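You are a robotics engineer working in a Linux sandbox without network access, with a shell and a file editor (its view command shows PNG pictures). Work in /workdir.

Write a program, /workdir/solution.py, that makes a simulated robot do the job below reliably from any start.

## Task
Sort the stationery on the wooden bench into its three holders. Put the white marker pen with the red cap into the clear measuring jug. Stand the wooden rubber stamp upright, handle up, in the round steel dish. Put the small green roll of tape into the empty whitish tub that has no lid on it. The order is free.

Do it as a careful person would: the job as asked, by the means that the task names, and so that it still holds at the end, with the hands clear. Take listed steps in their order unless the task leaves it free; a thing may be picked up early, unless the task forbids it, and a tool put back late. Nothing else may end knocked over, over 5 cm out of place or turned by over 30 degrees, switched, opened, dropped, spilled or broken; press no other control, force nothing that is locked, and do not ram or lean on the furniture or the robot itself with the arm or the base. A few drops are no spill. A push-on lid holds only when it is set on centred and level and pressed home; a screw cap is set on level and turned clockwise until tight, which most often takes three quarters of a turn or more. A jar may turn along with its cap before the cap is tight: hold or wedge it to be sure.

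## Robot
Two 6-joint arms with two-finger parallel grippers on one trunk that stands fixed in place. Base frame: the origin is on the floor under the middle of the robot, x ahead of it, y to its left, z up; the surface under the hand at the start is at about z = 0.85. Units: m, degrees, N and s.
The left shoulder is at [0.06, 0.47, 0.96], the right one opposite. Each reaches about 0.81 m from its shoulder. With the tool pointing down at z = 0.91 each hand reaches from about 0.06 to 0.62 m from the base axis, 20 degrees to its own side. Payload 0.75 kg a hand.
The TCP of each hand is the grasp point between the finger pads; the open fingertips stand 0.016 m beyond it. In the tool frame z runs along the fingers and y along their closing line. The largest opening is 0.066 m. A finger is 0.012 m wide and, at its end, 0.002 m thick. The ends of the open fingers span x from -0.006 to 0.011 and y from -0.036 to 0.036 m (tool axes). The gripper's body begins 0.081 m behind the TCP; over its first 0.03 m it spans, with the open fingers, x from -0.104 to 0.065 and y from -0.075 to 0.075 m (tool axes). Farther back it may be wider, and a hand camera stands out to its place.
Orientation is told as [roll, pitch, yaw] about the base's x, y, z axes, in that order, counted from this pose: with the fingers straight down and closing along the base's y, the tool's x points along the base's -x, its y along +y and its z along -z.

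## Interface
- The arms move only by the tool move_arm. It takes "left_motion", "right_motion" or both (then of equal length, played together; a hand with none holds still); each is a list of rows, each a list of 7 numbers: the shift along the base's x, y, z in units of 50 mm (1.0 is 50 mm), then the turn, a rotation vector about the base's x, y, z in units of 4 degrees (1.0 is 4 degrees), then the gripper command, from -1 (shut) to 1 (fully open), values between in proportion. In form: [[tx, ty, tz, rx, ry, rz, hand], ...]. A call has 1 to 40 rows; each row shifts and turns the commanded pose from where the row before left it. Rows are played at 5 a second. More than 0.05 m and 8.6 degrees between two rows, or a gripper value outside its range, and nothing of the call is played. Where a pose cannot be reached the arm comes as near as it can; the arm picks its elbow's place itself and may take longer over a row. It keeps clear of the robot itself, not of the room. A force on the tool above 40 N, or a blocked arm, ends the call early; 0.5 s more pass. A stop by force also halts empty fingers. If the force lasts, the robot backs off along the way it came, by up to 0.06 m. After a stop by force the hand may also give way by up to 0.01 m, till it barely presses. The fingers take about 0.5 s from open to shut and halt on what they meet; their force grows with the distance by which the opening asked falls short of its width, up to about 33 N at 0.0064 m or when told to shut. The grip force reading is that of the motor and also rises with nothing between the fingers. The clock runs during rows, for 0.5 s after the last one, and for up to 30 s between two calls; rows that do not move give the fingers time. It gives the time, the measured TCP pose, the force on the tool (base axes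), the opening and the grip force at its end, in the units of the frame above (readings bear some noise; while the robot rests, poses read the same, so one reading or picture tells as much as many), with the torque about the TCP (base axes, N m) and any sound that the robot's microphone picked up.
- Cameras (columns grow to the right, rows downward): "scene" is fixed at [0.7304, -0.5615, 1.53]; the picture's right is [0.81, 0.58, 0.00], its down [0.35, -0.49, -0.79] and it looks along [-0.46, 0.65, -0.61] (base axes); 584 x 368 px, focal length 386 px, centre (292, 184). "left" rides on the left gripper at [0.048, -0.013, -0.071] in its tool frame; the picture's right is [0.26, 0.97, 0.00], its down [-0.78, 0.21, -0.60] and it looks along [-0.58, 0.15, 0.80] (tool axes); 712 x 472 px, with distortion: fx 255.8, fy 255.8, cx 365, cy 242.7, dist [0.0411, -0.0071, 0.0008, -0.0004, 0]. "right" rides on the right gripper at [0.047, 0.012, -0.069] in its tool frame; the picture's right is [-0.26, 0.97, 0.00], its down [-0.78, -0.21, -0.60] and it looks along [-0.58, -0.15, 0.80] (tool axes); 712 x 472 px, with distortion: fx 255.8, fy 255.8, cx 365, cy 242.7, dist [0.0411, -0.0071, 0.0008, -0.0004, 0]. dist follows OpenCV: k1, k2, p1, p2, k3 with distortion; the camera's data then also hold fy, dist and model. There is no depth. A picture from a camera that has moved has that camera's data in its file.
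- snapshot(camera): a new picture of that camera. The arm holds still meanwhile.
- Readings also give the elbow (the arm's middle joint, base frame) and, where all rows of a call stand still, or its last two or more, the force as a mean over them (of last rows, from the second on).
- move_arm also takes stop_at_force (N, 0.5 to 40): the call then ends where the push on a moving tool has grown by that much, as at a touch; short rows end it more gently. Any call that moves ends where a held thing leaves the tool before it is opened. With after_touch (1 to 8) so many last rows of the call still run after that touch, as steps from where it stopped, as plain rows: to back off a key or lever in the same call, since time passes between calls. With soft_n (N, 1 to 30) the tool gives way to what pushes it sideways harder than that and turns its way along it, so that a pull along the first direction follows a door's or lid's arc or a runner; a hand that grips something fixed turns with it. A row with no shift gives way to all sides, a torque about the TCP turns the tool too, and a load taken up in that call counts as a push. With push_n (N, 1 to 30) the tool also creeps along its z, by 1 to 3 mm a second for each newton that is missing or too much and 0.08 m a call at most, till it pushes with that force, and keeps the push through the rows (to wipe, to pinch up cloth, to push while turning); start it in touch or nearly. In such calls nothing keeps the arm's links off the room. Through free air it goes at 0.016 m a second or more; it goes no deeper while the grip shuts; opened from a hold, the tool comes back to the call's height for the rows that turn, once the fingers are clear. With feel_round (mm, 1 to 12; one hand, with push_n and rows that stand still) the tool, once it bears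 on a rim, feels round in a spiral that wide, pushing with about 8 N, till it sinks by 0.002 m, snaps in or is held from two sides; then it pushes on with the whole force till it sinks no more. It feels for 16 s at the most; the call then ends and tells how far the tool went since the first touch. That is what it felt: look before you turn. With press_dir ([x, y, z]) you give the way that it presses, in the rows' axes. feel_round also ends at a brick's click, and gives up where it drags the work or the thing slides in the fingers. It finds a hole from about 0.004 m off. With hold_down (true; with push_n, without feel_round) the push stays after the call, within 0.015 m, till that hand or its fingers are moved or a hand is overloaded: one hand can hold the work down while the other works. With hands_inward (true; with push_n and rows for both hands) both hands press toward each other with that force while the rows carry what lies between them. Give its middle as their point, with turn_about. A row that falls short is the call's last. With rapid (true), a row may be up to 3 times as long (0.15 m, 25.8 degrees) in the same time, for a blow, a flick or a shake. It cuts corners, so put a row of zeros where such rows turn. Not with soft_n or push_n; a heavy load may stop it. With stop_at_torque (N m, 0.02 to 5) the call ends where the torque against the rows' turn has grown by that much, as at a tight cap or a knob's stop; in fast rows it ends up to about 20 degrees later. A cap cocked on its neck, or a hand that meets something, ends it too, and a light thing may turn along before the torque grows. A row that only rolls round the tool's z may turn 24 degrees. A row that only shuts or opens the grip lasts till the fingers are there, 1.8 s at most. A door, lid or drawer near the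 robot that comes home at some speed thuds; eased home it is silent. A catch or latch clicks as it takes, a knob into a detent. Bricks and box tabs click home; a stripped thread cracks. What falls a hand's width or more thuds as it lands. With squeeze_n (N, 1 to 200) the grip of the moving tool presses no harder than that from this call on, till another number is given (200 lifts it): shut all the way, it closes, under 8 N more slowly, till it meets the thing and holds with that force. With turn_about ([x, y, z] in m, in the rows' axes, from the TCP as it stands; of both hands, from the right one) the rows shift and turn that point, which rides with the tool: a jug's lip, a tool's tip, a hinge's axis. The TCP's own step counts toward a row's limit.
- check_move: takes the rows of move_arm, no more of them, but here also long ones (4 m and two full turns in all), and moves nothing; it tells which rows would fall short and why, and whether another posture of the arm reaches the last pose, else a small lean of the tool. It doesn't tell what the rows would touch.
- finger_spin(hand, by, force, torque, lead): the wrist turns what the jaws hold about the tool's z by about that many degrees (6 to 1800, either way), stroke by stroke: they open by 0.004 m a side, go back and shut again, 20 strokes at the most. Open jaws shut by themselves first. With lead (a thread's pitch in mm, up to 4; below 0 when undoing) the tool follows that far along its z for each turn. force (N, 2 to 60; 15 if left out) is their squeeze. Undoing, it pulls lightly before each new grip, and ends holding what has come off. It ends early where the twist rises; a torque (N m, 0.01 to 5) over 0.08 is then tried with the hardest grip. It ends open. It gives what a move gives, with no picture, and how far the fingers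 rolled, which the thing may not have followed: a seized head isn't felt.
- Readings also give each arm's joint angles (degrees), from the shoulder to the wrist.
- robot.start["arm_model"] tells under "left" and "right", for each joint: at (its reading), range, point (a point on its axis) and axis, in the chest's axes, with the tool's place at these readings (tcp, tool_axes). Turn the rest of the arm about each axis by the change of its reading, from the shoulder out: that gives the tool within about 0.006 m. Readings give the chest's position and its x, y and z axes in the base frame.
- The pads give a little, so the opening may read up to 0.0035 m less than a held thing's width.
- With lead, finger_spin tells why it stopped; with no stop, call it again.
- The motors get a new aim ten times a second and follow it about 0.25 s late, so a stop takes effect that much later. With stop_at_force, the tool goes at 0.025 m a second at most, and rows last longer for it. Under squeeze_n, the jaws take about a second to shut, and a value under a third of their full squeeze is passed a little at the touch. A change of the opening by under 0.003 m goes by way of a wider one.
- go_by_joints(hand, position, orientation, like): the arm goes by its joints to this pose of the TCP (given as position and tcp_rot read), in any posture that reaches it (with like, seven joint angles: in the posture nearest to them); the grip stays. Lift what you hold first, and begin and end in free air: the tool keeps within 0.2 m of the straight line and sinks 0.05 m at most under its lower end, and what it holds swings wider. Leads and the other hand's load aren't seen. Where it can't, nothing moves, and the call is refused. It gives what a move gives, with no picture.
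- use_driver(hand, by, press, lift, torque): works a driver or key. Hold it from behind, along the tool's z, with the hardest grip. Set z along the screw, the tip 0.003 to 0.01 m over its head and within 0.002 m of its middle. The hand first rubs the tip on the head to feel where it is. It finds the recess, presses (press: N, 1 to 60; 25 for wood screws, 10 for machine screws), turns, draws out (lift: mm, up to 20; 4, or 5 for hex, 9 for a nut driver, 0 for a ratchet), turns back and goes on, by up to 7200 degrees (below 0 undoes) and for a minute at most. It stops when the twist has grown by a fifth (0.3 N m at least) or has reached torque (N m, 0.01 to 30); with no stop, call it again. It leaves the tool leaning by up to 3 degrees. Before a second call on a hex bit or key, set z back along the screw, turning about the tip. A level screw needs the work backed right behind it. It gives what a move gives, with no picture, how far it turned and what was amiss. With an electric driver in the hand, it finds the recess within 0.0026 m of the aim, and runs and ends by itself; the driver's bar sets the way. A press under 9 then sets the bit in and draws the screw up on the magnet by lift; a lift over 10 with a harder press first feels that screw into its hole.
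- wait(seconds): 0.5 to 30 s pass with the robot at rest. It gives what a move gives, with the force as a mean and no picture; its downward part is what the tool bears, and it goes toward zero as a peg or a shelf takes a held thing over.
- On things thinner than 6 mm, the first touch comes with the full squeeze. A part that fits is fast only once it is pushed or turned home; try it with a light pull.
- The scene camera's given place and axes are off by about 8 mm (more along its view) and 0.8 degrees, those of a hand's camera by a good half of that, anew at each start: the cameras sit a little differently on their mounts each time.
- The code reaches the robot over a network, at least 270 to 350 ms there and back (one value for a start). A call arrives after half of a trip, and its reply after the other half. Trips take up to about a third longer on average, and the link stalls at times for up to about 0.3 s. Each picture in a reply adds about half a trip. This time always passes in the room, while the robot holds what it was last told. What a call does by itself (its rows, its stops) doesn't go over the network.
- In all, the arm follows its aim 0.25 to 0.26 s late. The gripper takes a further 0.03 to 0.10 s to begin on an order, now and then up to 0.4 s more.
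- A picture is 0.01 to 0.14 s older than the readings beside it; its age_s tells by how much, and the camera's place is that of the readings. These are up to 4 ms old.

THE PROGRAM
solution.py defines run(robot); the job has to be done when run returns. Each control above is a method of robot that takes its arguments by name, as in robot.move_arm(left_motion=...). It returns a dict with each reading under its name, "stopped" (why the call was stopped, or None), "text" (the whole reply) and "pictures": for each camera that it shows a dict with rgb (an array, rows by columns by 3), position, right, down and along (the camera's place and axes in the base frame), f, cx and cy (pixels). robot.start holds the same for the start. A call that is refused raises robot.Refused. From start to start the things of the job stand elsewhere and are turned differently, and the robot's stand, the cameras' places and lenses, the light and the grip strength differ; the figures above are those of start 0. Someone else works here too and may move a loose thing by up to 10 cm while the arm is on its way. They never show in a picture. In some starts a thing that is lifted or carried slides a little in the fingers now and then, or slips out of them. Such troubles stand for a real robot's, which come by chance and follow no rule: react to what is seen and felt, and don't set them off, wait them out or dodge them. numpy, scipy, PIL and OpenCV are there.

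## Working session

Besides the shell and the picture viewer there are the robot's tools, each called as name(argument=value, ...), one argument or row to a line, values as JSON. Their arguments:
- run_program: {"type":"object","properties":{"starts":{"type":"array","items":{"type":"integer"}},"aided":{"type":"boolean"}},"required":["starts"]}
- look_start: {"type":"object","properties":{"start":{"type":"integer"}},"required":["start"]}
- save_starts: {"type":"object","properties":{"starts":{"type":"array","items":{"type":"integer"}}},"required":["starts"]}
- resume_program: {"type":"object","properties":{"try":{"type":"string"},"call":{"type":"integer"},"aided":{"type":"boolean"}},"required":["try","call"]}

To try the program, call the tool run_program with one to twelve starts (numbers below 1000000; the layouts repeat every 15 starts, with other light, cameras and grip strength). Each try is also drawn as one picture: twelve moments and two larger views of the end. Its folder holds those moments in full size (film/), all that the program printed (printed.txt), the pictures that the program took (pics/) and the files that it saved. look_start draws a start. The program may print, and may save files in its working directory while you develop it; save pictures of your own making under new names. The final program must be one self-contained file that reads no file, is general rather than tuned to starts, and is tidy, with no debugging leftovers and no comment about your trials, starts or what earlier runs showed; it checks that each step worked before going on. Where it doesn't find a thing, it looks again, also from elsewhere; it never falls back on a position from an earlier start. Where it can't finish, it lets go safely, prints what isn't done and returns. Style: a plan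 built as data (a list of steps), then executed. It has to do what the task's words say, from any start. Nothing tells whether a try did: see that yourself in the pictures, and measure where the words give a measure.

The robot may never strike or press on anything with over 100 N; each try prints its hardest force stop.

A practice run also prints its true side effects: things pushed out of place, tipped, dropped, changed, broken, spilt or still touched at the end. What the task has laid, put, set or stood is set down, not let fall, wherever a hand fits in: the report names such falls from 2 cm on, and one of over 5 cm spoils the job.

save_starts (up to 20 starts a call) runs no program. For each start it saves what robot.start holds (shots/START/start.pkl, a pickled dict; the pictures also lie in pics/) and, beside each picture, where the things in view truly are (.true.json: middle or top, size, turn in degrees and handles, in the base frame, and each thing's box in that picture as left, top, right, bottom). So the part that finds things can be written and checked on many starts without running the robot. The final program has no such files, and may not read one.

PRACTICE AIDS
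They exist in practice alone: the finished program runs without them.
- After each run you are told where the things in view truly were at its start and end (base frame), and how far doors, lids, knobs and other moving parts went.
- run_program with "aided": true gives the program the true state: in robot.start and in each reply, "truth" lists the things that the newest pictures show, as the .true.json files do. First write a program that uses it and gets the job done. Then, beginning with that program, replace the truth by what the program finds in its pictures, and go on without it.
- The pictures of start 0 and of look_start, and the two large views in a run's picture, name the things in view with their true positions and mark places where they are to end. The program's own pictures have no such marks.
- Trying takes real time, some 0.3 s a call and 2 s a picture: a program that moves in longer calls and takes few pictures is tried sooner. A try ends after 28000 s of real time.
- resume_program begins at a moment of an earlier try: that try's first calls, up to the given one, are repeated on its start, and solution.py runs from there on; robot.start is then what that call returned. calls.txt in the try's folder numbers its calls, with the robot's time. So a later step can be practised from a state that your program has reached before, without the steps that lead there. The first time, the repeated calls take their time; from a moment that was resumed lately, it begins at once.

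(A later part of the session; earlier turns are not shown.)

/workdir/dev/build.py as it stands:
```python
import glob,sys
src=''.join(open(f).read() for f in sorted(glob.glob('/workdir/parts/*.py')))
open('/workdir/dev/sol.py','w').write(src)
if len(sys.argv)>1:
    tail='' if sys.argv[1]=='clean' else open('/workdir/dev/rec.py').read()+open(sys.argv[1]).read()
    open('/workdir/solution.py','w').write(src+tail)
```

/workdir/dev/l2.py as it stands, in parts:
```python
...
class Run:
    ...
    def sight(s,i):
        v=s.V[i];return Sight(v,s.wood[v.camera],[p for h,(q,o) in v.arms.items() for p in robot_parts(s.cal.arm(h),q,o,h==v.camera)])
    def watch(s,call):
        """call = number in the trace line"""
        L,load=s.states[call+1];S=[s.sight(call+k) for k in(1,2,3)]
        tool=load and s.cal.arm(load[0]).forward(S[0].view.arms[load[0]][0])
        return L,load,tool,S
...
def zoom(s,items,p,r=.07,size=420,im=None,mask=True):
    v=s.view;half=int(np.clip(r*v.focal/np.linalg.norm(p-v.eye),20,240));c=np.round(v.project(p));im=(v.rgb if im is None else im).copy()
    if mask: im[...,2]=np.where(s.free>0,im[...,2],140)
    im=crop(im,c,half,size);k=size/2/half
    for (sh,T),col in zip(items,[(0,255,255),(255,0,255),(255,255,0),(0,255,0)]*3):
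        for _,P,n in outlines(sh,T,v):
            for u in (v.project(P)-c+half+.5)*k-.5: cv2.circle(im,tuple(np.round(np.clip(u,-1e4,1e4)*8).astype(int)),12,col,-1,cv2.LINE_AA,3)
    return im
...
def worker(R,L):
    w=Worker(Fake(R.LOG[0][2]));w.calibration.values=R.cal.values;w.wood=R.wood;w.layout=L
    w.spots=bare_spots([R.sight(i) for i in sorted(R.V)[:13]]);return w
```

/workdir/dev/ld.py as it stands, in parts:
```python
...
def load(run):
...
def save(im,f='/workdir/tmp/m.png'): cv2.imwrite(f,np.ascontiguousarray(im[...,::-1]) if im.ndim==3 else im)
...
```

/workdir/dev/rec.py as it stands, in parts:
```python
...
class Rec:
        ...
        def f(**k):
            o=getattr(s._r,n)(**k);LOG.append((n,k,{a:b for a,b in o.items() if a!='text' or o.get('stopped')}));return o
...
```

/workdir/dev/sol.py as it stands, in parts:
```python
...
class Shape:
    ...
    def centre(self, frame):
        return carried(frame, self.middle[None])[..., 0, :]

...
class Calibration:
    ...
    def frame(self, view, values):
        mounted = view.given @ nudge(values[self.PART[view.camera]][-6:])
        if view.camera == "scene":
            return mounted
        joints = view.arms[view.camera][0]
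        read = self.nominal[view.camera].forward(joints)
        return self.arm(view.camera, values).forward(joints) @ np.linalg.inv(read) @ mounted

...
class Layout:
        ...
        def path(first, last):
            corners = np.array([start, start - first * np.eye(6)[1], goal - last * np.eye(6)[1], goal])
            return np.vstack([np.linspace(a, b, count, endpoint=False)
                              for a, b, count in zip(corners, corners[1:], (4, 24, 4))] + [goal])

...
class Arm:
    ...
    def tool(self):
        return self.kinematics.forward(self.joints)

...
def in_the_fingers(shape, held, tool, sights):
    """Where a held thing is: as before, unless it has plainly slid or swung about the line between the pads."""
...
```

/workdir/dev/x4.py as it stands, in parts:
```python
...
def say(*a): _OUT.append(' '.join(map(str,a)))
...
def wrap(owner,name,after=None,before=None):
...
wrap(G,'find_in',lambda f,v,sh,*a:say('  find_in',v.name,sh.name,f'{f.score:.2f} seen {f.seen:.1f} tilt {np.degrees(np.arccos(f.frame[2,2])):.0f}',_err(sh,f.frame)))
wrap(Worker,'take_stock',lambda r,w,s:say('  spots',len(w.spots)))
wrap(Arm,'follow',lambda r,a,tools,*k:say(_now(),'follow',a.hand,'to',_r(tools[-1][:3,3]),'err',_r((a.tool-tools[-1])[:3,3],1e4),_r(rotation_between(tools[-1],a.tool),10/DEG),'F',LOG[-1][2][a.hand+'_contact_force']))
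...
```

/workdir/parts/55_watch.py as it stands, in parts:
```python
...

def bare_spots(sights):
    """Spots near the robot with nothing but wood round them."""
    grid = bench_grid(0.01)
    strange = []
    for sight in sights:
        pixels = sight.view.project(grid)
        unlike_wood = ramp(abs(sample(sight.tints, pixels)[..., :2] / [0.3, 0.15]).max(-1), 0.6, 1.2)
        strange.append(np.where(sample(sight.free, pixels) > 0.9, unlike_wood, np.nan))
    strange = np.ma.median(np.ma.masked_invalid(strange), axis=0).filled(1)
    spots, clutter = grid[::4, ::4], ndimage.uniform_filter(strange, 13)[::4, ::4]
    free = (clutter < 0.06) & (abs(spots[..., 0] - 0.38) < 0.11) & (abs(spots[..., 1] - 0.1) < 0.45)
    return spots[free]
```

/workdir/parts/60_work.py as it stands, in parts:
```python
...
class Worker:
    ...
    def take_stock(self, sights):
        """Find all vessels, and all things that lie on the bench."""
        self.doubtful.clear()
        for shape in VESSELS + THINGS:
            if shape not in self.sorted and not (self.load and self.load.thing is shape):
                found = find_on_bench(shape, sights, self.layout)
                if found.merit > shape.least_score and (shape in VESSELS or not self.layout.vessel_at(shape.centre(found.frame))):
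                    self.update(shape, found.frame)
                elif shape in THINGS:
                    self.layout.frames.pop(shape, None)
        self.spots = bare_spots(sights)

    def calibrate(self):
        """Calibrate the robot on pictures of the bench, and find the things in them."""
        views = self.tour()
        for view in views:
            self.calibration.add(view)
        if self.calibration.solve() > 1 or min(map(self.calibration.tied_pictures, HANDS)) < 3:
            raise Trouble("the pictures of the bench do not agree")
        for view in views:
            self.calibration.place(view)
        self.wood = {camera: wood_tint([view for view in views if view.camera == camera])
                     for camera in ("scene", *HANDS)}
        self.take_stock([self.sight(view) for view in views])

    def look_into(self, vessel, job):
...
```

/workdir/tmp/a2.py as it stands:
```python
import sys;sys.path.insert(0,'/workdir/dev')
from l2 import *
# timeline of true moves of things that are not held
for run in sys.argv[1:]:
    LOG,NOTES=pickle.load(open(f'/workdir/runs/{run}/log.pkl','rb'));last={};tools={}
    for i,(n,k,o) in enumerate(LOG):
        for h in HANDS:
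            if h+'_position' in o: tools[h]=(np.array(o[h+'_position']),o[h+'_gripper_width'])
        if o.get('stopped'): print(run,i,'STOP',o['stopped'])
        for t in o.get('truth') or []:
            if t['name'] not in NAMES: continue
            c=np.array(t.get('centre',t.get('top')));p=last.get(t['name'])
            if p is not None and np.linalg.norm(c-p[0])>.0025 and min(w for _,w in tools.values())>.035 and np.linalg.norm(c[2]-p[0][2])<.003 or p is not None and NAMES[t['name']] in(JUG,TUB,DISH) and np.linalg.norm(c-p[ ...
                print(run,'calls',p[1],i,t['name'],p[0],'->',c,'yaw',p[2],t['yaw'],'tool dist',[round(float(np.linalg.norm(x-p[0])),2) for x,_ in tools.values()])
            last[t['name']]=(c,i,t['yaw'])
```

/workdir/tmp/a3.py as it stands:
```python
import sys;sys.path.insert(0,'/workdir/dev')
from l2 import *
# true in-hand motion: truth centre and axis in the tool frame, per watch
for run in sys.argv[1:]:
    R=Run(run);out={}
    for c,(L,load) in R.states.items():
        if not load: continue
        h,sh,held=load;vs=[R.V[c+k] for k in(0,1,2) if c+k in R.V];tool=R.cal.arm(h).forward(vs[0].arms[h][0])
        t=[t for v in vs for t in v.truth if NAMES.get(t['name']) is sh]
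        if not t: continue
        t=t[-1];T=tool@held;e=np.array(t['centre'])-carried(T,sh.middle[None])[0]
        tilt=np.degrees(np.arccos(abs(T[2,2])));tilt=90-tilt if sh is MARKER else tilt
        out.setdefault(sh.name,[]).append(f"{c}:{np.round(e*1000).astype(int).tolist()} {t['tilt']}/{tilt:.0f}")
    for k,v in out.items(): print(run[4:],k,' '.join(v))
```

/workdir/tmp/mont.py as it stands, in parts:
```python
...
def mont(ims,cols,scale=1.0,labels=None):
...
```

View /workdir/tmp/m.png

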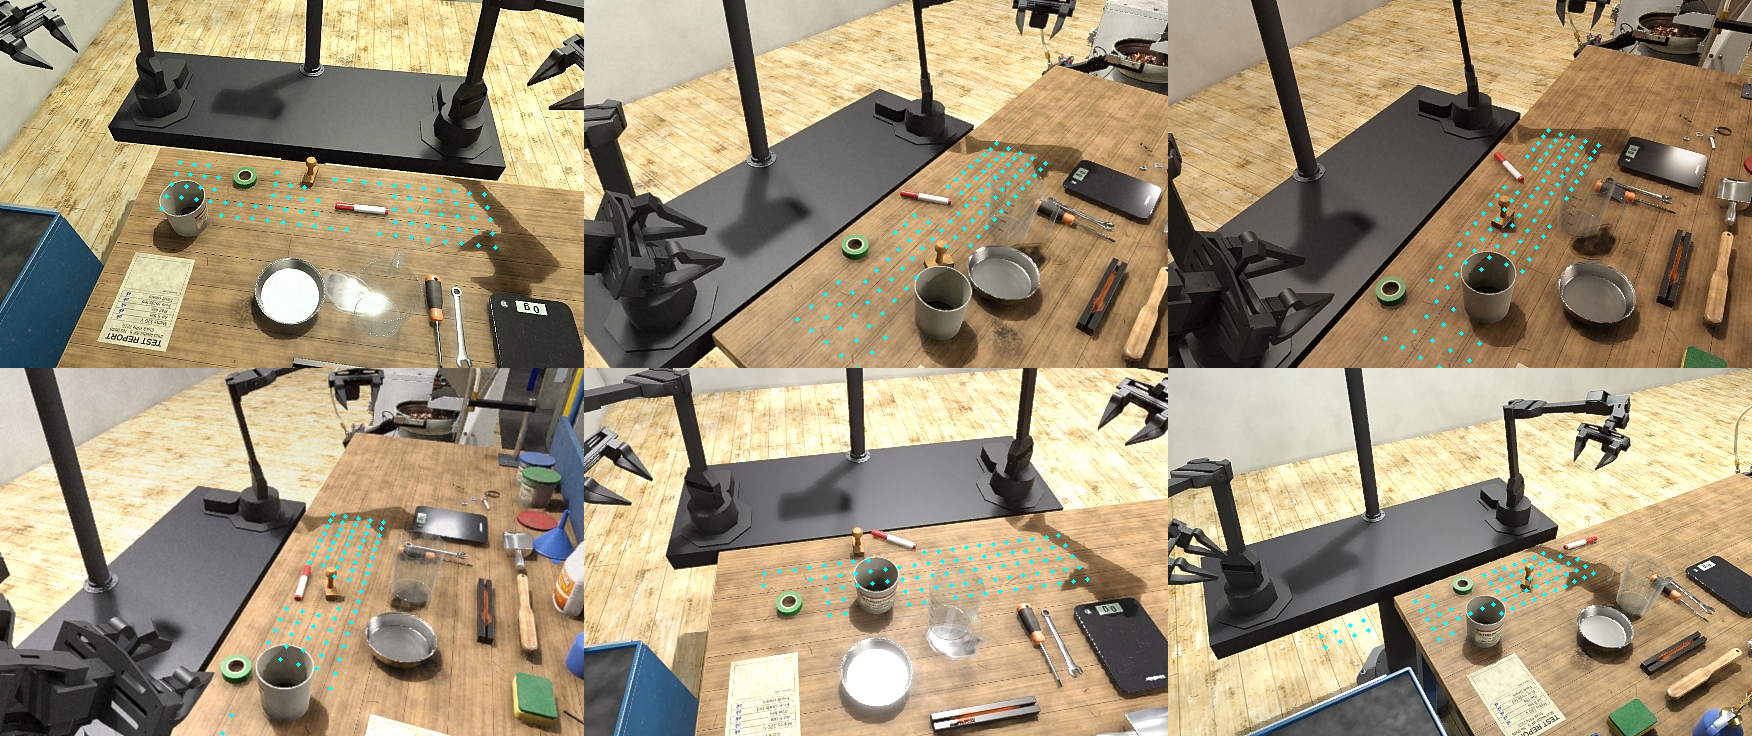

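```bash
cd /workdir; python3 - <<'E'
def sub(p,*pairs):
    s=open(p).read()
    for a,b in pairs:
        assert s.count(a)==1,(p,a,s.count(a));s=s.replace(a,b)
    open(p,'w').write(s)
open('dev/ed.py','w').write('''def sub(p,*pairs):
    s=open('/workdir/'+p).read()
    for a,b in pairs:
        assert s.count(a)==1,(p,a,s.count(a));s=s.replace(a,b)
    open('/workdir/'+p,'w').write(s)
''')
sub('parts/55_watch.py',('''def bare_spots(sights):
    """Spots near the robot with nothing but wood round them."""
''','''def bare_spots(sights, layout):
    """Spots near the robot, and between the things, with nothing but wood round them."""
'''),('''    free = (clutter < 0.06) & (abs(spots[..., 0] - 0.38) < 0.11) & (abs(spots[..., 1] - 0.1) < 0.45)
    return spots[free]
''','''    sides = [frame[1, 3] for frame in layout.frames.values()]
    return spots[(clutter < 0.08) & (abs(spots[..., 0] - 0.4) < 0.11)
                 & (spots[..., 1] > min(sides, default=0)) & (spots[..., 1] < max(sides, default=0))]
'''))
sub('parts/60_work.py',('''        self.spots = bare_spots(sights)
''',''),('''        self.take_stock([self.sight(view) for view in views])
''','''        sights = [self.sight(view) for view in views]
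        self.take_stock(sights)
        self.spots = bare_spots(sights, self.layout)
'''))
sub('dev/x4.py',("wrap(Worker,'take_stock',lambda r,w,s:say('  spots',len(w.spots)))","wrap(G,'bare_spots',lambda r,*a:say('  spots',len(r)))"))
sub('dev/l2.py',("[:13]]);return w","[:13]],R.states[min(R.states)][0]);return w"))
E
python3 dev/build.py dev/x4.py; python3 -c "import solution"
```

```text
(no output)
```

run_program(
  starts=[5,6,7,8,9,10,11,12,13,14],
  aided=true,
)

```text
start 5: the program ran to its end; ended at 468 s after 196 calls; force stops 0; side effects: none; picture: runs/009_start5/film.png
truly, at the start (base frame, m): marker pen middle [0.242, 0.043, 0.859], turned -124.0 degrees; sample jug middle [0.539, 0.124, 0.922], turned 10.0 degrees; tested stamp middle [0.255, -0.062, 0.889], turned -2.0 degrees; parts dish top [0.635, -0.073, 0.864], turned -180.0 degrees; insulating tape middle [0.415, -0.255, 0.859], turned -130.0 degrees; returns tub middle [0.428, -0.039, 0.9], turned 92.0 degrees
truly, at the end (base frame, m): marker pen middle [0.528, 0.118, 0.908], turned 98.0 degrees; sample jug middle [0.539, 0.124, 0.922], turned 10.0 degrees; tested stamp middle [0.633, -0.072, 0.903], turned 60.0 degrees; parts dish top [0.635, -0.073, 0.864], turned -180.0 degrees; insulating tape middle [0.418, -0.035, 0.863], turned -167.0 degrees; returns tub middle [0.428, -0.039, 0.9], turned 91.0 degrees; parts scale tare button middle [0.564, 0.455, 0.869], slid to -0.0 (shut 0.0, open 0.002)
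truly, parts that move: parts scale tare button slides from 0 (shut) to 2 (open) mm: -0 at the start, -0 to -0 on the way, -0 at the end; degreaser spray trigger turns from 0 (shut) to 20 (open) degrees: -0 at the start, -0 to -0 on the way, -0 at the end
the left arm stopped: stopped in row 1 (left hand): the held thing left the tool; the commanded pose is now the measured one

start 6: the program ran to its end; ended at 279 s after 129 calls; force stops 0; side effects: none; picture: runs/009_start6/film.png
truly, at the start (base frame, m): marker pen middle [0.32, 0.581, 0.859], turned 86.0 degrees; sample jug middle [0.599, 0.529, 0.922], turned -167.0 degrees; tested stamp middle [0.391, 0.296, 0.889], turned 131.0 degrees; parts dish top [0.659, 0.358, 0.864], turned -4.0 degrees; insulating tape middle [0.314, 0.106, 0.859], turned -11.0 degrees; returns tub middle [0.501, 0.069, 0.9], turned 92.0 degrees
truly, at the end (base frame, m): marker pen middle [0.619, 0.537, 0.909], turned -19.0 degrees; sample jug middle [0.599, 0.529, 0.922], turned -167.0 degrees; tested stamp middle [0.662, 0.359, 0.903], turned 144.0 degrees; parts dish top [0.659, 0.358, 0.864], turned -4.0 degrees; insulating tape middle [0.511, 0.076, 0.863], turned -54.0 degrees; returns tub middle [0.503, 0.07, 0.9], turned 91.0 degrees
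truly, parts that move: top tool cabinet drawer slides from 0 (shut) to 375 (open) mm: 0 at the start, 0 to 0 on the way, 0 at the end; second tool cabinet drawer slides from 0 (shut) to 375 (open) mm: 0 at the start, 0 to 0 on the way, 0 at the end; parts scale tare button slides from 0 (shut) to 2 (open) mm: -0 at the start, -0 to -0 on the way, -0 at the end; degreaser spray trigger turns from 0 (shut) to 20 (open) degrees: -0 at the start, -0 to -0 on the way, -0 at the end

start 7: the program ran to its end; ended at 342 s after 150 calls; force stops 0; side effects: none; picture: runs/009_start7/film.png
truly, at the start (base frame, m): marker pen middle [0.271, 0.205, 0.859], turned 38.0 degrees; sample jug middle [0.501, 0.282, 0.922], turned 176.0 degrees; tested stamp middle [0.232, 0.093, 0.889], turned 9.0 degrees; parts dish top [0.641, 0.083, 0.864], turned -179.0 degrees; insulating tape middle [0.314, -0.125, 0.859], turned 111.0 degrees; returns tub middle [0.476, -0.152, 0.9], turned 13.0 degrees
truly, at the end (base frame, m): marker pen middle [0.524, 0.279, 0.91], turned 95.0 degrees; sample jug middle [0.501, 0.282, 0.922], turned 177.0 degrees; tested stamp middle [0.643, 0.081, 0.903], turned -47.0 degrees; parts dish top [0.641, 0.083, 0.864], turned -179.0 degrees; insulating tape middle [0.483, -0.149, 0.863], turned -150.0 degrees; returns tub middle [0.476, -0.152, 0.9], turned 13.0 degrees; cross screwdriver middle [0.62, 0.41, 0.865], turned 2.0 degrees; spanner middle [0.62, 0.46, 0.854], turned 0.0 degrees
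truly, parts that move: parts scale tare button slides from 0 (shut) to 2 (open) mm: -0 at the start, -0 to -0 on the way, -0 at the end; degreaser spray trigger turns from 0 (shut) to 20 (open) degrees: -0 at the start, -0 to -0 on the way, -0 at the end

start 8: the program ran to its end; ended at 276 s after 129 calls; force stops 0; side effects: none; picture: runs/009_start8/film.png
truly, at the start (base frame, m): marker pen middle [0.258, 0.092, 0.859], turned -89.0 degrees; sample jug middle [0.386, 0.168, 0.922], turned 3.0 degrees; tested stamp middle [0.225, -0.069, 0.889], turned -31.0 degrees; parts dish top [0.509, -0.032, 0.864], turned -169.0 degrees; insulating tape middle [0.271, -0.304, 0.859], turned 158.0 degrees; returns tub middle [0.445, -0.332, 0.9], turned 64.0 degrees; parts scale tare button middle [0.564, 0.405, 0.869], slid to -0.0 (shut 0.0, open 0.002)
truly, at the end (base frame, m): marker pen middle [0.363, 0.17, 0.91], turned -130.0 degrees; sample jug middle [0.386, 0.168, 0.922], turned 3.0 degrees; tested stamp middle [0.512, -0.03, 0.903], turned -61.0 degrees; parts dish top [0.509, -0.032, 0.864], turned -169.0 degrees; insulating tape middle [0.453, -0.333, 0.863], turned -68.0 degrees; returns tub middle [0.445, -0.332, 0.9], turned 64.0 degrees; parts scale tare button middle [0.564, 0.405, 0.869], slid to -0.0 (shut 0.0, open 0.002)
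truly, parts that move: parts scale tare button slides from 0 (shut) to 2 (open) mm: -0 at the start, -0 to -0 on the way, -0 at the end

start 9: the program ran to its end; ended at 295 s after 129 calls; force stops 0; side effects: none; picture: runs/009_start9/film.png
truly, at the start (base frame, m): marker pen middle [0.267, 0.221, 0.859], turned 111.0 degrees; sample jug middle [0.434, 0.275, 0.922], turned 90.0 degrees; tested stamp middle [0.28, -0.029, 0.889], turned 2.0 degrees; parts dish top [0.54, -0.035, 0.864], turned 21.0 degrees; insulating tape middle [0.382, -0.194, 0.859], turned 85.0 degrees; returns tub middle [0.394, -0.326, 0.9], turned 13.0 degrees; parts scale tare button middle [0.564, 0.405, 0.869], slid to -0.0 (shut 0.0, open 0.002); steel parts dish middle [0.54, -0.035, 0.871], turned 21.0 degrees
truly, at the end (base frame, m): marker pen middle [0.432, 0.254, 0.906], turned -88.0 degrees; sample jug middle [0.434, 0.274, 0.922], turned 90.0 degrees; tested stamp middle [0.54, -0.035, 0.903], turned -24.0 degrees; parts dish top [0.54, -0.035, 0.864], turned 21.0 degrees; insulating tape middle [0.401, -0.328, 0.863], turned -141.0 degrees; returns tub middle [0.394, -0.326, 0.9], turned 13.0 degrees; parts scale tare button middle [0.564, 0.405, 0.869], slid to -0.0 (shut 0.0, open 0.002)
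truly, parts that move: parts scale tare button slides from 0 (shut) to 2 (open) mm: -0 at the start, -0 to -0 on the way, -0 at the end

start 10: the program ran to its end; ended at 349 s after 154 calls; force stops 0; side effects: none; picture: runs/009_start10/film.png
truly, at the start (base frame, m): marker pen middle [0.398, 0.214, 0.859], turned -130.0 degrees; sample jug middle [0.571, 0.16, 0.922], turned -39.0 degrees; tested stamp middle [0.442, -0.003, 0.889], turned -59.0 degrees; parts dish top [0.576, -0.061, 0.864], turned -168.0 degrees; insulating tape middle [0.266, -0.236, 0.859], turned 80.0 degrees; returns tub middle [0.433, -0.281, 0.9], turned 122.0 degrees; parts scale tare button middle [0.564, 0.455, 0.869], slid to -0.0 (shut 0.0, open 0.002); steel parts dish middle [0.576, -0.061, 0.871], turned -168.0 degrees
truly, at the end (base frame, m): marker pen middle [0.564, 0.167, 0.909], turned -70.0 degrees; sample jug middle [0.571, 0.16, 0.922], turned -39.0 degrees; tested stamp middle [0.575, -0.061, 0.903], turned -67.0 degrees; parts dish top [0.576, -0.061, 0.864], turned -168.0 degrees; insulating tape middle [0.437, -0.28, 0.863], turned -145.0 degrees; returns tub middle [0.433, -0.281, 0.9], turned 122.0 degrees
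truly, parts that move: parts scale tare button slides from 0 (shut) to 2 (open) mm: -0 at the start, -0 to -0 on the way, -0 at the end; degreaser spray trigger turns from 0 (shut) to 20 (open) degrees: -0 at the start, -0 to -0 on the way, -0 at the end

start 11: the program ran to its end; ended at 357 s after 156 calls; force stops 0; side effects: none; picture: runs/009_start11/film.png
truly, at the start (base frame, m): marker pen middle [0.348, 0.095, 0.859], turned -90.0 degrees; sample jug middle [0.603, 0.112, 0.922], turned -2.0 degrees; tested stamp middle [0.387, -0.056, 0.889], turned 103.0 degrees; parts dish top [0.503, -0.061, 0.864], turned -175.0 degrees; insulating tape middle [0.232, -0.316, 0.859], turned 58.0 degrees; returns tub middle [0.479, -0.212, 0.9], turned -83.0 degrees; steel parts dish middle [0.503, -0.061, 0.871], turned -175.0 degrees; parts scale tare button middle [0.564, 0.405, 0.869], slid to -0.0 (shut 0.0, open 0.002)
truly, at the end (base frame, m): marker pen middle [0.594, 0.116, 0.908], turned -37.0 degrees; sample jug middle [0.602, 0.113, 0.922], turned -3.0 degrees; tested stamp middle [0.502, -0.059, 0.903], turned 86.0 degrees; parts dish top [0.503, -0.061, 0.864], turned -175.0 degrees; insulating tape middle [0.485, -0.208, 0.863], turned -151.0 degrees; returns tub middle [0.479, -0.212, 0.9], turned -83.0 degrees; parts scale tare button middle [0.564, 0.405, 0.869], slid to -0.0 (shut 0.0, open 0.002)
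truly, parts that move: parts scale tare button slides from 0 (shut) to 2 (open) mm: -0 at the start, -0 to -0 on the way, -0 at the end; degreaser spray trigger turns from 0 (shut) to 20 (open) degrees: -0 at the start, -0 to -0 on the way, -0 at the end

start 12: the program ran to its end; ended at 852 s after 326 calls; force stops 0; side effects: none; picture: runs/009_start12/film.png
truly, at the start (base frame, m): marker pen middle [0.369, 0.322, 0.859], turned -30.0 degrees; sample jug middle [0.569, 0.338, 0.922], turned -15.0 degrees; tested stamp middle [0.341, 0.111, 0.889], turned 6.0 degrees; parts dish top [0.71, 0.169, 0.864], turned 178.0 degrees; insulating tape middle [0.42, -0.06, 0.859], turned 159.0 degrees; returns tub middle [0.555, -0.02, 0.9], turned 68.0 degrees
truly, at the end (base frame, m): marker pen middle [0.56, 0.342, 0.911], turned 130.0 degrees; sample jug middle [0.569, 0.338, 0.922], turned -15.0 degrees; tested stamp middle [0.709, 0.172, 0.903], turned -58.0 degrees; parts dish top [0.71, 0.169, 0.864], turned 178.0 degrees; insulating tape middle [0.42, -0.06, 0.859], turned 159.0 degrees; returns tub middle [0.555, -0.02, 0.9], turned 68.0 degrees
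truly, parts that move: parts scale tare button slides from 0 (shut) to 2 (open) mm: -0 at the start, -0 to -0 on the way, -0 at the end; degreaser spray trigger turns from 0 (shut) to 20 (open) degrees: -0 at the start, -0 to -0 on the way, -0 at the end
no hand can take the tape to the tub
no hand can take the tape to the tub
no hand can take the tape to the tub
the left arm stopped: stopped in row 7 (left hand): the held thing left the tool; the commanded pose is now the measured one
the fingers did not get hold of the marker
no hand can take the tape to the tub
no hand can take the tape to the tub
no hand can take the tape to the tub

start 13: the program ran to its end; ended at 298 s after 129 calls; force stops 0; side effects: none; picture: runs/009_start13/film.png
truly, at the start (base frame, m): marker pen middle [0.39, 0.211, 0.859], turned 125.0 degrees; sample jug middle [0.54, 0.159, 0.922], turned 3.0 degrees; tested stamp middle [0.403, -0.056, 0.889], turned -55.0 degrees; parts dish top [0.59, -0.068, 0.864], turned -170.0 degrees; insulating tape middle [0.365, -0.157, 0.859], turned -66.0 degrees; returns tub middle [0.494, -0.267, 0.9], turned -112.0 degrees; parts scale tare button middle [0.614, 0.405, 0.869], slid to -0.0 (shut 0.0, open 0.002)
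truly, at the end (base frame, m): marker pen middle [0.526, 0.156, 0.909], turned -83.0 degrees; sample jug middle [0.54, 0.159, 0.922], turned 3.0 degrees; tested stamp middle [0.59, -0.072, 0.903], turned -70.0 degrees; parts dish top [0.59, -0.068, 0.864], turned -170.0 degrees; insulating tape middle [0.499, -0.267, 0.863], turned 82.0 degrees; returns tub middle [0.494, -0.267, 0.9], turned -112.0 degrees
truly, parts that move: parts scale tare button slides from 0 (shut) to 2 (open) mm: -0 at the start, -0 to -0 on the way, -0 at the end

start 14: the program ran to its end; ended at 388 s after 160 calls; force stops 0; side effects: none; picture: runs/009_start14/film.png
truly, at the start (base frame, m): marker pen middle [0.275, 0.107, 0.859], turned 67.0 degrees; sample jug middle [0.575, 0.211, 0.922], turned 2.0 degrees; tested stamp middle [0.376, 0.097, 0.889], turned -114.0 degrees; parts dish top [0.521, 0.006, 0.864], turned -134.0 degrees; insulating tape middle [0.26, -0.156, 0.859], turned 96.0 degrees; returns tub middle [0.42, -0.177, 0.9], turned -5.0 degrees; steel parts dish middle [0.521, 0.006, 0.871], turned -134.0 degrees
truly, at the end (base frame, m): marker pen middle [0.56, 0.208, 0.909], turned -66.0 degrees; sample jug middle [0.575, 0.211, 0.922], turned 2.0 degrees; tested stamp middle [0.52, 0.01, 0.903], turned -126.0 degrees; parts dish top [0.521, 0.006, 0.864], turned -134.0 degrees; insulating tape middle [0.426, -0.174, 0.863], turned -130.0 degrees; returns tub middle [0.42, -0.177, 0.9], turned -5.0 degrees; parts scale tare button middle [0.564, 0.455, 0.869], slid to -0.0 (shut 0.0, open 0.002)
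truly, parts that move: parts scale tare button slides from 0 (shut) to 2 (open) mm: -0 at the start, -0 to -0 on the way, -0 at the end; degreaser spray trigger turns from 0 (shut) to 20 (open) degrees: -0 at the start, -0 to -0 on the way, -0 at the end
```

```bash
cd /workdir; export OMP_NUM_THREADS=1 OPENBLAS_NUM_THREADS=1; python3 tmp/a3.py 009_start{5,6,7,8,9,10,11,12,13,14} | cut -c1-170; python3 tmp/a2.py 009_start{5,6,7,8,9,10,11,12,13,14} | cut -c1-150
```

```text
start5 stamp 43:[0, 3, 0] 0/1 47:[0, -1, -2] 0/1 51:[0, 0, -1] 0/0
start5 tape 75:[-3, 0, 0] 0/0 79:[0, 1, 1] 27/25 83:[-1, 0, -1] 25/24
start5 marker 109:[-2, 12, -46] 36/0 159:[-1, 1, -1] 35/0 164:[5, -4, -5] 74/68 168:[2, -2, -5] 67/58
start6 stamp 43:[3, -2, 1] 3/1 47:[2, -3, 0] 2/1 51:[2, -2, 0] 1/0
start6 tape 75:[-1, 3, 0] 0/0 79:[1, -4, -1] 36/37 83:[1, -2, -2] 20/21
start6 marker 107:[1, -4, 0] 1/0 112:[1, -2, -3] 62/61 116:[0, -2, -1] 56/58
start7 stamp 43:[1, -3, 0] 1/1 47:[3, -1, -4] 3/1 51:[2, -2, -3] 1/1
start7 tape 88:[0, -4, 1] 0/0 92:[4, 0, -1] 15/14 96:[4, -1, -1] 15/15
start7 marker 121:[5, -2, 1] 0/0 125:[5, -1, -3] 69/62 129:[3, 0, -2] 58/59
start8 stamp 43:[1, -3, 0] 1/1 47:[2, -8, 0] 0/0 51:[2, -7, 0] 0/0
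start8 tape 75:[-6, -4, 1] 1/1 79:[-2, -7, 2] 18/18 83:[-1, -7, 1] 17/17
start8 marker 108:[3, -2, 1] 3/0 112:[3, -7, -2] 57/56 116:[3, -5, -1] 56/55
start9 stamp 43:[1, 3, -21] 0/0 47:[-2, 1, -1] 1/0 51:[-2, 0, -1] 0/1
start9 tape 75:[-3, -2, 0] 2/0 79:[2, 0, 0] 21/20 83:[2, 0, 0] 18/18
start9 marker 108:[1, 0, 1] 0/0 112:[1, 3, -3] 69/65 116:[-4, 1, 1] 58/57
start10 stamp 43:[0, 1, 0] 1/1 47:[2, 0, 0] 0/0 51:[1, 0, -1] 0/0
start10 tape 92:[2, 2, 1] 1/1 96:[2, 0, 1] 19/19 100:[1, -1, -1] 18/18
start10 marker 125:[4, 1, 1] 3/0 129:[4, 0, -2] 71/68 133:[4, -1, -1] 56/57
start11 stamp 43:[0, 0, 0] 1/0 47:[0, 0, -1] 0/0 51:[0, 0, 0] 0/1
start11 tape 75:[0, 0, 0] 1/1 79:[3, 1, 1] 16/16 83:[3, 0, 0] 15/16
start11 marker 120:[-1, -1, 0] 58/0 124:[0, 0, 2] 87/85 128:[0, 0, 0] 74/59
start12 stamp 43:[-3, -3, -1] 0/0 47:[-3, 1, -3] 1/1 51:[-3, 0, -2] 1/1
start12 marker 226:[1, 0, -23] 90/0 230:[3, -1, -4] 100/63 234:[1, 0, -4] 92/58
start13 stamp 43:[-4, 0, -1] 1/1 47:[-5, -1, -1] 3/3 51:[-5, -1, 0] 0/0
start13 tape 75:[-7, 0, 1] 0/0 79:[-6, -1, 1] 19/19 83:[-5, -2, 0] 18/18
start13 marker 108:[0, 0, 1] 1/1 112:[-1, -2, 0] 68/64 116:[-2, -1, 1] 56/57
start14 stamp 43:[-1, 2, 0] 2/0 47:[1, 2, -3] 2/3 51:[1, 2, -2] 2/1
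start14 tape 77:[3, -2, 1] 0/0 81:[7, 3, 0] 15/15 85:[8, 2, 0] 15/15
start14 marker 123:[-1, 1, 1] 2/0 128:[-2, 5, 0] 70/67 132:[-2, 6, -1] 57/57
009_start5 112 STOP stopped in row 1 (left hand): the held thing left the tool; the commanded pose is now the measured one
009_start7 calls 65 66 insulating tape [ 0.314 -0.125  0.859] -> [ 0.29  -0.119  0.86 ] yaw 111.0 109.0 tool dist [0.71, 0.09]
009_start7 calls 66 67 insulating tape [ 0.29  -0.119  0.86 ] -> [ 0.26  -0.111  0.859] yaw 109.0 108.0 tool dist [0.7, 0.08]
009_start10 calls 68 69 insulating tape [ 0.266 -0.236  0.859] -> [ 0.248 -0.304  0.859] yaw 80.0 77.0 tool dist [0.81, 0.03]
009_start11 calls 97 98 marker pen [0.348 0.095 0.859] -> [0.323 0.115 0.859] yaw -90.0 -90.0 tool dist [0.11, 0.68]
009_start11 calls 98 99 marker pen [0.323 0.115 0.859] -> [0.299 0.131 0.858] yaw -90.0 -91.0 tool dist [0.1, 0.7]
009_start12 137 STOP stopped in row 7 (left hand): the held thing left the tool; the commanded pose is now the measured one
009_start12 calls 175 176 marker pen [0.365 0.329 0.859] -> [0.36  0.232 0.86 ] yaw -30.0 -41.0 tool dist [0.05, 0.88]
009_start14 calls 100 101 marker pen [0.275 0.107 0.859] -> [0.313 0.155 0.859] yaw 67.0 65.0 tool dist [0.11, 0.69]
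009_start14 calls 101 102 marker pen [0.313 0.155 0.859] -> [0.322 0.167 0.859] yaw 65.0 65.0 tool dist [0.08, 0.73]
```

```bash
cd /workdir; for s in 5 6 7 8 9 10 11 12 13 14; do echo "== $s: $(grep -E "find_in" runs/009_start$s/trace.txt | awk '{printf "%s %s/%s t%s | ",$3,$4,$6,$8}') $(grep -E "descend" runs/009_start$s/trace.txt | awk '{printf "%s ",$5}')"; done; awk '/choose marker/{c++} c>=1' runs/009_start5/trace.txt | grep -v "track \(tub\|dish\)" | cut -c1-140 | head -40;  awk '/choose marker/{c++} c>=1' runs/009_start12/trace.txt | grep -v "track \(tub\|dish\|tape\|jug\)" | cut -c1-140 | head -64
```

```text
== 5: stamp 0.30/4.0 t2 | tape 0.56/1.1 t105 | marker 0.44/4.0 t138 | stamp 0.31/4.0 t2 | tape 0.55/1.2 t104 |  864 869 854 
== 6: stamp 0.36/4.0 t2 | tape 0.65/0.6 t0 | marker 0.34/4.0 t43 |  864 872 854 
== 7: stamp 0.44/4.0 t4 | tape 0.64/1.3 t15 | marker 0.50/4.0 t138 | stamp 0.43/4.0 t5 |  864 868 854 
== 8: stamp 0.33/4.0 t4 | tape 0.68/1.0 t4 | marker 0.34/4.0 t42 |  864 866 865 
== 9: stamp 0.37/4.0 t4 | tape 0.68/1.0 t4 | marker 0.39/4.0 t47 |  864 867 854 
== 10: stamp 0.37/4.0 t2 | tape 0.68/1.0 t3 | marker 0.39/3.5 t42 | stamp 0.37/4.0 t2 |  864 867 854 
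== 11: stamp 0.35/3.8 t2 | tape 0.69/1.0 t14 | marker 0.34/4.0 t43 | stamp 0.36/3.8 t3 | tape 0.68/1.0 t13 |  864 865 872 
== 12: stamp 0.35/4.0 t3 | marker 0.38/4.0 t141 | stamp 0.34/4.0 t3 | marker 0.39/4.0 t141 |  864 854 
== 13: stamp 0.32/4.0 t3 | tape 0.73/1.0 t107 | marker 0.44/4.0 t43 |  864 868 854 
== 14: stamp 0.40/4.0 t2 | tape 0.67/1.0 t5 | marker 0.41/3.8 t43 | stamp 0.40/4.0 t2 | tape 0.67/1.0 t5 |  864 865 854 
[95 205s] choose marker left hold 9 straight
[97 223s] opening 0.05 0.05 0.1
[99 233s] watch marker
  track jug 0.18 seen 1.2 shift 0.6 err [4, 0, 0] tilt 0
  track marker 0.52 seen 2.9 shift 0.4 err [-1, 0, 0] tilt 0
[103 238s] follow left to [269, 83, 868] err [15, 29, 15] [-1, -1, 3] F [-1.5, 8.9, 10.6]
[103 238s] watch 
  track jug 0.18 seen 1.2 shift 0.7 err [4, 1, 0] tilt 0
  track marker 0.48 seen 2.2 shift 1.2 err [-1, -1, 0] tilt 0
[107 241s] opening 0 0.0155 33.0
[108 244s] follow left to [271, 85, 919] err [1, -6, -42] [4, 0, -2] F [-0.8, 1.7, -10.5]
[108 244s] watch 
  held marker 0.37 seen 2.4 shift 54.2 rot [0, 8, 2] err [-2, -4, 2] tilt 36
  track jug 0.19 seen 1.2 shift 0.8 err [4, 1, 0] tilt 0
[112 247s] sort TROUBLE the left arm stopped: stopped in row 1 (left hand): the held thing left the tool; the commanded pose is now the meas
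[112 247s] RECOVER
[113 248s] opening 0 0.0 24.3
[114 250s] opening 0.066 0.0661 0.1
[115 252s] opening 0.066 0.0657 0.0
  locate tub 0.52 seen 7.7 [427, -40, 850] err [-1, -1, 0] tilt 0
  locate dish 0.55 seen 8.1 [634, -73, 850] err [-1, 0, 0] tilt None
  locate jug 0.27 seen 7.2 [524, 121, 850] err [4, 0, 0] tilt 0
  locate marker 0.55 seen 6.9 [240, 54, 859] err [-1, 0, 1] tilt 36
[146 338s] choose marker left hold 9 straight
[147 351s] opening 0.05 0.05 0.1
[149 361s] watch marker
  track jug 0.19 seen 1.2 shift 0.2 err [4, 1, 0] tilt 0
  track marker 0.52 seen 3.0 shift 0.0 err [-1, 0, 1] tilt 36
[153 366s] follow left to [265, 95, 868] err [21, -9, 19] [-1, -4, 3] F [5.0, 0.0, 10.4]
[153 366s] watch 
  track jug 0.18 seen 1.2 shift 0.8 err [4, 0, 0] tilt 0
  track marker 0.47 seen 2.2 shift 0.7 err [-1, -1, 1] tilt 36
[157 369s] opening 0 0.0157 32.8
[158 371s] follow left to [266, 94, 919] err [-1, 23, -32] [3, 3, -4] F [-1.9, -0.1, -10.6]
[158 371s] watch 
  held marker 0.39 seen 1.7 shift 0.0 rot [0, 0, 0] err [1, -1, 1] tilt 35
  track jug 0.18 seen 1.2 shift 0.5 err [4, 0, 0] tilt 0
[163 384s] watch jug
  held marker 0.32 seen 1.1 shift 0.0 rot [0, 0, 0] err [-5, 4, 5] tilt 74
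  track jug 0.26 seen 1.3 shift 0.7 err [4, 1, 0] tilt 0
[126 327s] choose marker left hold 10 straight
[127 337s] opening 0.05 0.05 0.0
[128 343s] watch marker
  track marker 0.45 seen 3.0 shift 0.8 err [1, 4, 0] tilt 0
[132 348s] follow left to [329, 349, 869] err [9, 5, 0] [-6, 5, 4] F [-3.4, 4.7, 18.6]
[132 348s] watch 
  track marker 0.47 seen 2.4 shift 1.1 err [0, 4, 0] tilt 0
[136 352s] opening 0 0.0158 33.2
[137 355s] follow TROUBLE the left arm stopped: stopped in row 7 (left hand): the held thing left the tool; the commanded pose is now the me
[137 355s] sort TROUBLE the left arm stopped: stopped in row 7 (left hand): the held thing left the tool; the commanded pose is now the meas
[137 355s] RECOVER
[138 356s] opening 0 0.0 25.7
[139 358s] opening 0.066 0.0659 0.0
[140 359s] opening 0.066 0.0659 0.2
  locate tub 0.50 seen 8.7 [556, -17, 850] err [1, 3, 0] tilt 0
  locate dish 0.58 seen 9.1 [710, 172, 850] err [0, 3, 0] tilt None
  locate jug 0.28 seen 7.2 [555, 345, 850] err [6, 1, 0] tilt 0
  locate tape 0.62 seen 7.8 [422, -57, 850] err [2, 3, 0] tilt 0
  locate marker 0.59 seen 8.5 [366, 334, 859] err [1, 4, 0] tilt 0
[170 441s] choose marker left hold 10 straight
[171 448s] opening 0.05 0.05 0.1
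[172 454s] watch marker
  track marker 0.42 seen 3.0 shift 1.0 err [1, 4, 0] tilt 0
[176 459s] follow left to [326, 357, 869] err [2, 6, -4] [-4, 1, 4] F [-6.7, 5.4, 16.4]
[176 459s] watch 
  track marker 0.00 seen 2.4 shift 5.6 err [3, 100, -1] tilt 90
[180 463s] opening 0 0.0 25.2
[181 465s] opening 0.05 0.05 0.1
[181 465s] sort TROUBLE the fingers did not get hold of the marker
[181 465s] RECOVER
[182 468s] follow left to [300, 372, 932] err [-13, 10, -32] [3, 6, 2] F [1.2, -3.1, -9.5]
[183 470s] opening 0.066 0.0659 0.0
[184 472s] opening 0.066 0.0659 0.0
  locate tub 0.50 seen 8.8 [556, -17, 850] err [1, 3, 0] tilt 0
  locate dish 0.59 seen 9.1 [710, 172, 850] err [0, 3, 0] tilt None
  locate jug 0.28 seen 7.2 [555, 345, 850] err [6, 2, 0] tilt 0
  locate tape 0.63 seen 7.8 [422, -58, 850] err [2, 2, 0] tilt 0
  locate marker 0.65 seen 7.0 [360, 235, 859] err [1, 2, -1] tilt 90
[214 553s] choose marker left hold 10 straight
[215 560s] opening 0.05 0.05 0.0
[216 567s] watch marker
  track marker 0.45 seen 3.0 shift 0.4 err [1, 2, -1] tilt 90
[220 572s] follow left to [325, 265, 869] err [-4, 7, -1] [1, 5, 1] F [-13.2, 10.5, 10.6]
[220 572s] watch 
  track marker 0.47 seen 2.4 shift 0.6 err [0, 3, -1] tilt 90
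[224 576s] opening 0 0.0156 32.9
[225 578s] follow left to [327, 265, 918] err [0, -4, -21] [3, -2, 2] F [-0.4, 1.1, -10.2]
[225 578s] watch 
  held marker 0.53 seen 1.8 shift 42.7 rot [1, 18, -1] err [-2, 4, 2] tilt 90
[229 588s] watch jug
  held marker 0.14 seen 1.0 shift 0.0 rot [0, 0, 0] err [-3, 1, 4] tilt 100
[232 588s] descend lowest 854 mid [559, 342, 914]
[233 594s] follow left to [568, 332, 964] err [26, -36, 58] [-4, -10, 1] F [10.3, -2.8, 10.1]
[233 594s] watch 
  held marker 0.15 seen 0.8 shift 0.0 rot [0, 0, 0] err [-1, 0, 4] tilt 92
[237 598s] opening 0.03 0.0304 0.1
[238 602s] follow left to [563, 334, 1130] err [-20, 9, -21] [3, 9, -2] F [-23.4, 5.0, -15.3]
[239 605s] opening 0.066 0.0659 0.1
[239 605s] look_round [555, 343, 850]
  find_in jug marker 0.38 seen 4.0 tilt 141 err [1, 2, 2] tilt 90
[247 627s] look_round [710, 172, 850]
  find_in dish stamp 0.34 seen 4.0 tilt 3 err [0, 3, 4] tilt 0
[254 640s] choose TROUBLE no hand can take the tape to the tub
[254 640s] sort TROUBLE no hand can take the tape to the tub
```

```bash
cd /workdir; export OMP_NUM_THREADS=1 OPENBLAS_NUM_THREADS=1; for r in runs/00[789]_*; do echo "$r $(grep -E "choose marker" $r/trace.txt | awk '{printf "%s ",$7}') | $(awk '/choose marker/{c=1} c&&/opening 0 /{printf "%s ",$5}' $r/trace.txt) | $(awk '/choose marker/{c=1} c&&/follow.* 86[0-9]\] err/{printf "%s%s%s F%s ",$10,$11,$12,$NF}' $r/trace.txt)"; done; sed -n '/choose stamp/,/find_in/p' runs/009_start9/trace.txt | grep -v track
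cat > tmp/a8.py <<'E'
import sys,time;sys.path.insert(0,'/workdir/dev')
from l2 import *
ims=[]
for run,c in (('009_start9',42),('009_start9',46),('009_start12',225),('009_start12',229)):
    R=Run(run);L,load,tool,S=R.watch(c);sh=load[1];T=tool@load[2];f=in_the_fingers(sh,load[2],tool,S)
    p=sh.centre(T);S=[S[0],S[1 if load[0]=='right' else 2],S[2 if load[0]=='right' else 1]]
    ims+=[zoom(s,[(sh,T),(sh,f.frame)],p,r=.09,size=360,mask=False) for s in S]
save(mont(ims,6,1))
E
python3 tmp/a8.py
```

```text
runs/007_start0 3  | 0.019  | [7,7,7] F3.7] 
runs/008_start1 7  | 0.0156  | [5,10,-7] F5.6] 
runs/008_start2 3  | 0.0189  | [-4,-13,11] F7.3] 
runs/008_start3 4 4  | 0.0192  | [0,-11,7] F8.1] 
runs/008_start4 3 3  | 0.0191  | [-9,-8,8] F4.5] 
runs/008_start5 9  |  | 
runs/008_start6 9  | 0.0156  | [30,12,8] F6.5] 
runs/009_start10 3  | 0.019  | [6,-23,15] F6.4] 
runs/009_start11 7 1  | 0.0166  | [4,-3,6] F-2.8] 
runs/009_start12 10 10 10  | 0.0158 0.0 0.0 0.0156  | [9,5,0] F18.6] [2,6,-4] F16.4] [-4,7,-1] F10.6] 
runs/009_start13 3  | 0.0189  | [17,-13,13] F4.3] 
runs/009_start14 3 3  | 0.019  | [8,-3,7] F10.0] 
runs/009_start5 9 9  | 0.0155 0.0 0.0157  | [15,29,15] F10.6] [21,-9,19] F10.4] 
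runs/009_start6 3  | 0.0188  | [39,5,18] F4.9] 
runs/009_start7 9  | 0.0156  | [-19,-22,9] F9.5] 
runs/009_start8 4  | 0.0188  | [-19,9,-9] F-2.9] 
runs/009_start9 3  | 0.019  | [-9,3,12] F4.1] 
[31 87s] choose stamp right hold 5 straight
[32 101s] opening 0.064 0.066 0.0
[33 108s] watch stamp
[37 113s] follow right to [279, -32, 918] err [9, 8, 11] [-4, -1, -4] F [-6.1, -11.5, 0.6]
[37 113s] watch 
[41 117s] opening 0 0.0286 32.9
[42 120s] follow right to [281, -29, 970] err [-20, 0, -22] [2, 2, 6] F [0.2, 0.2, -9.2]
[42 120s] watch 
  held stamp 0.50 seen 2.3 shift 21.6 rot [1, 1, 1] err [0, -1, 0] tilt 0
[46 129s] watch dish
  held stamp 0.35 seen 2.3 shift 0.0 rot [0, 0, 0] err [2, -1, 1] tilt 1
[49 129s] descend lowest 864 mid [540, -36, 902]
[50 133s] follow right to [539, -38, 952] err [17, 11, 21] [4, -3, -2] F [-11.1, -9.5, 0.7]
[50 133s] watch 
  held stamp 0.41 seen 2.2 shift 0.0 rot [0, 0, 0] err [2, 0, 1] tilt 0
[54 137s] opening 0.052 0.0524 0.0
[55 139s] follow right to [539, -38, 1005] err [7, -3, -8] [-4, 1, -3] F [-21.6, -19.7, -8.0]
[56 141s] opening 0.066 0.066 0.0
[56 141s] look_round [540, -36, 850]
  find_in dish stamp 0.37 seen 4.0 tilt 4 err [1, -2, 1] tilt 0
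```

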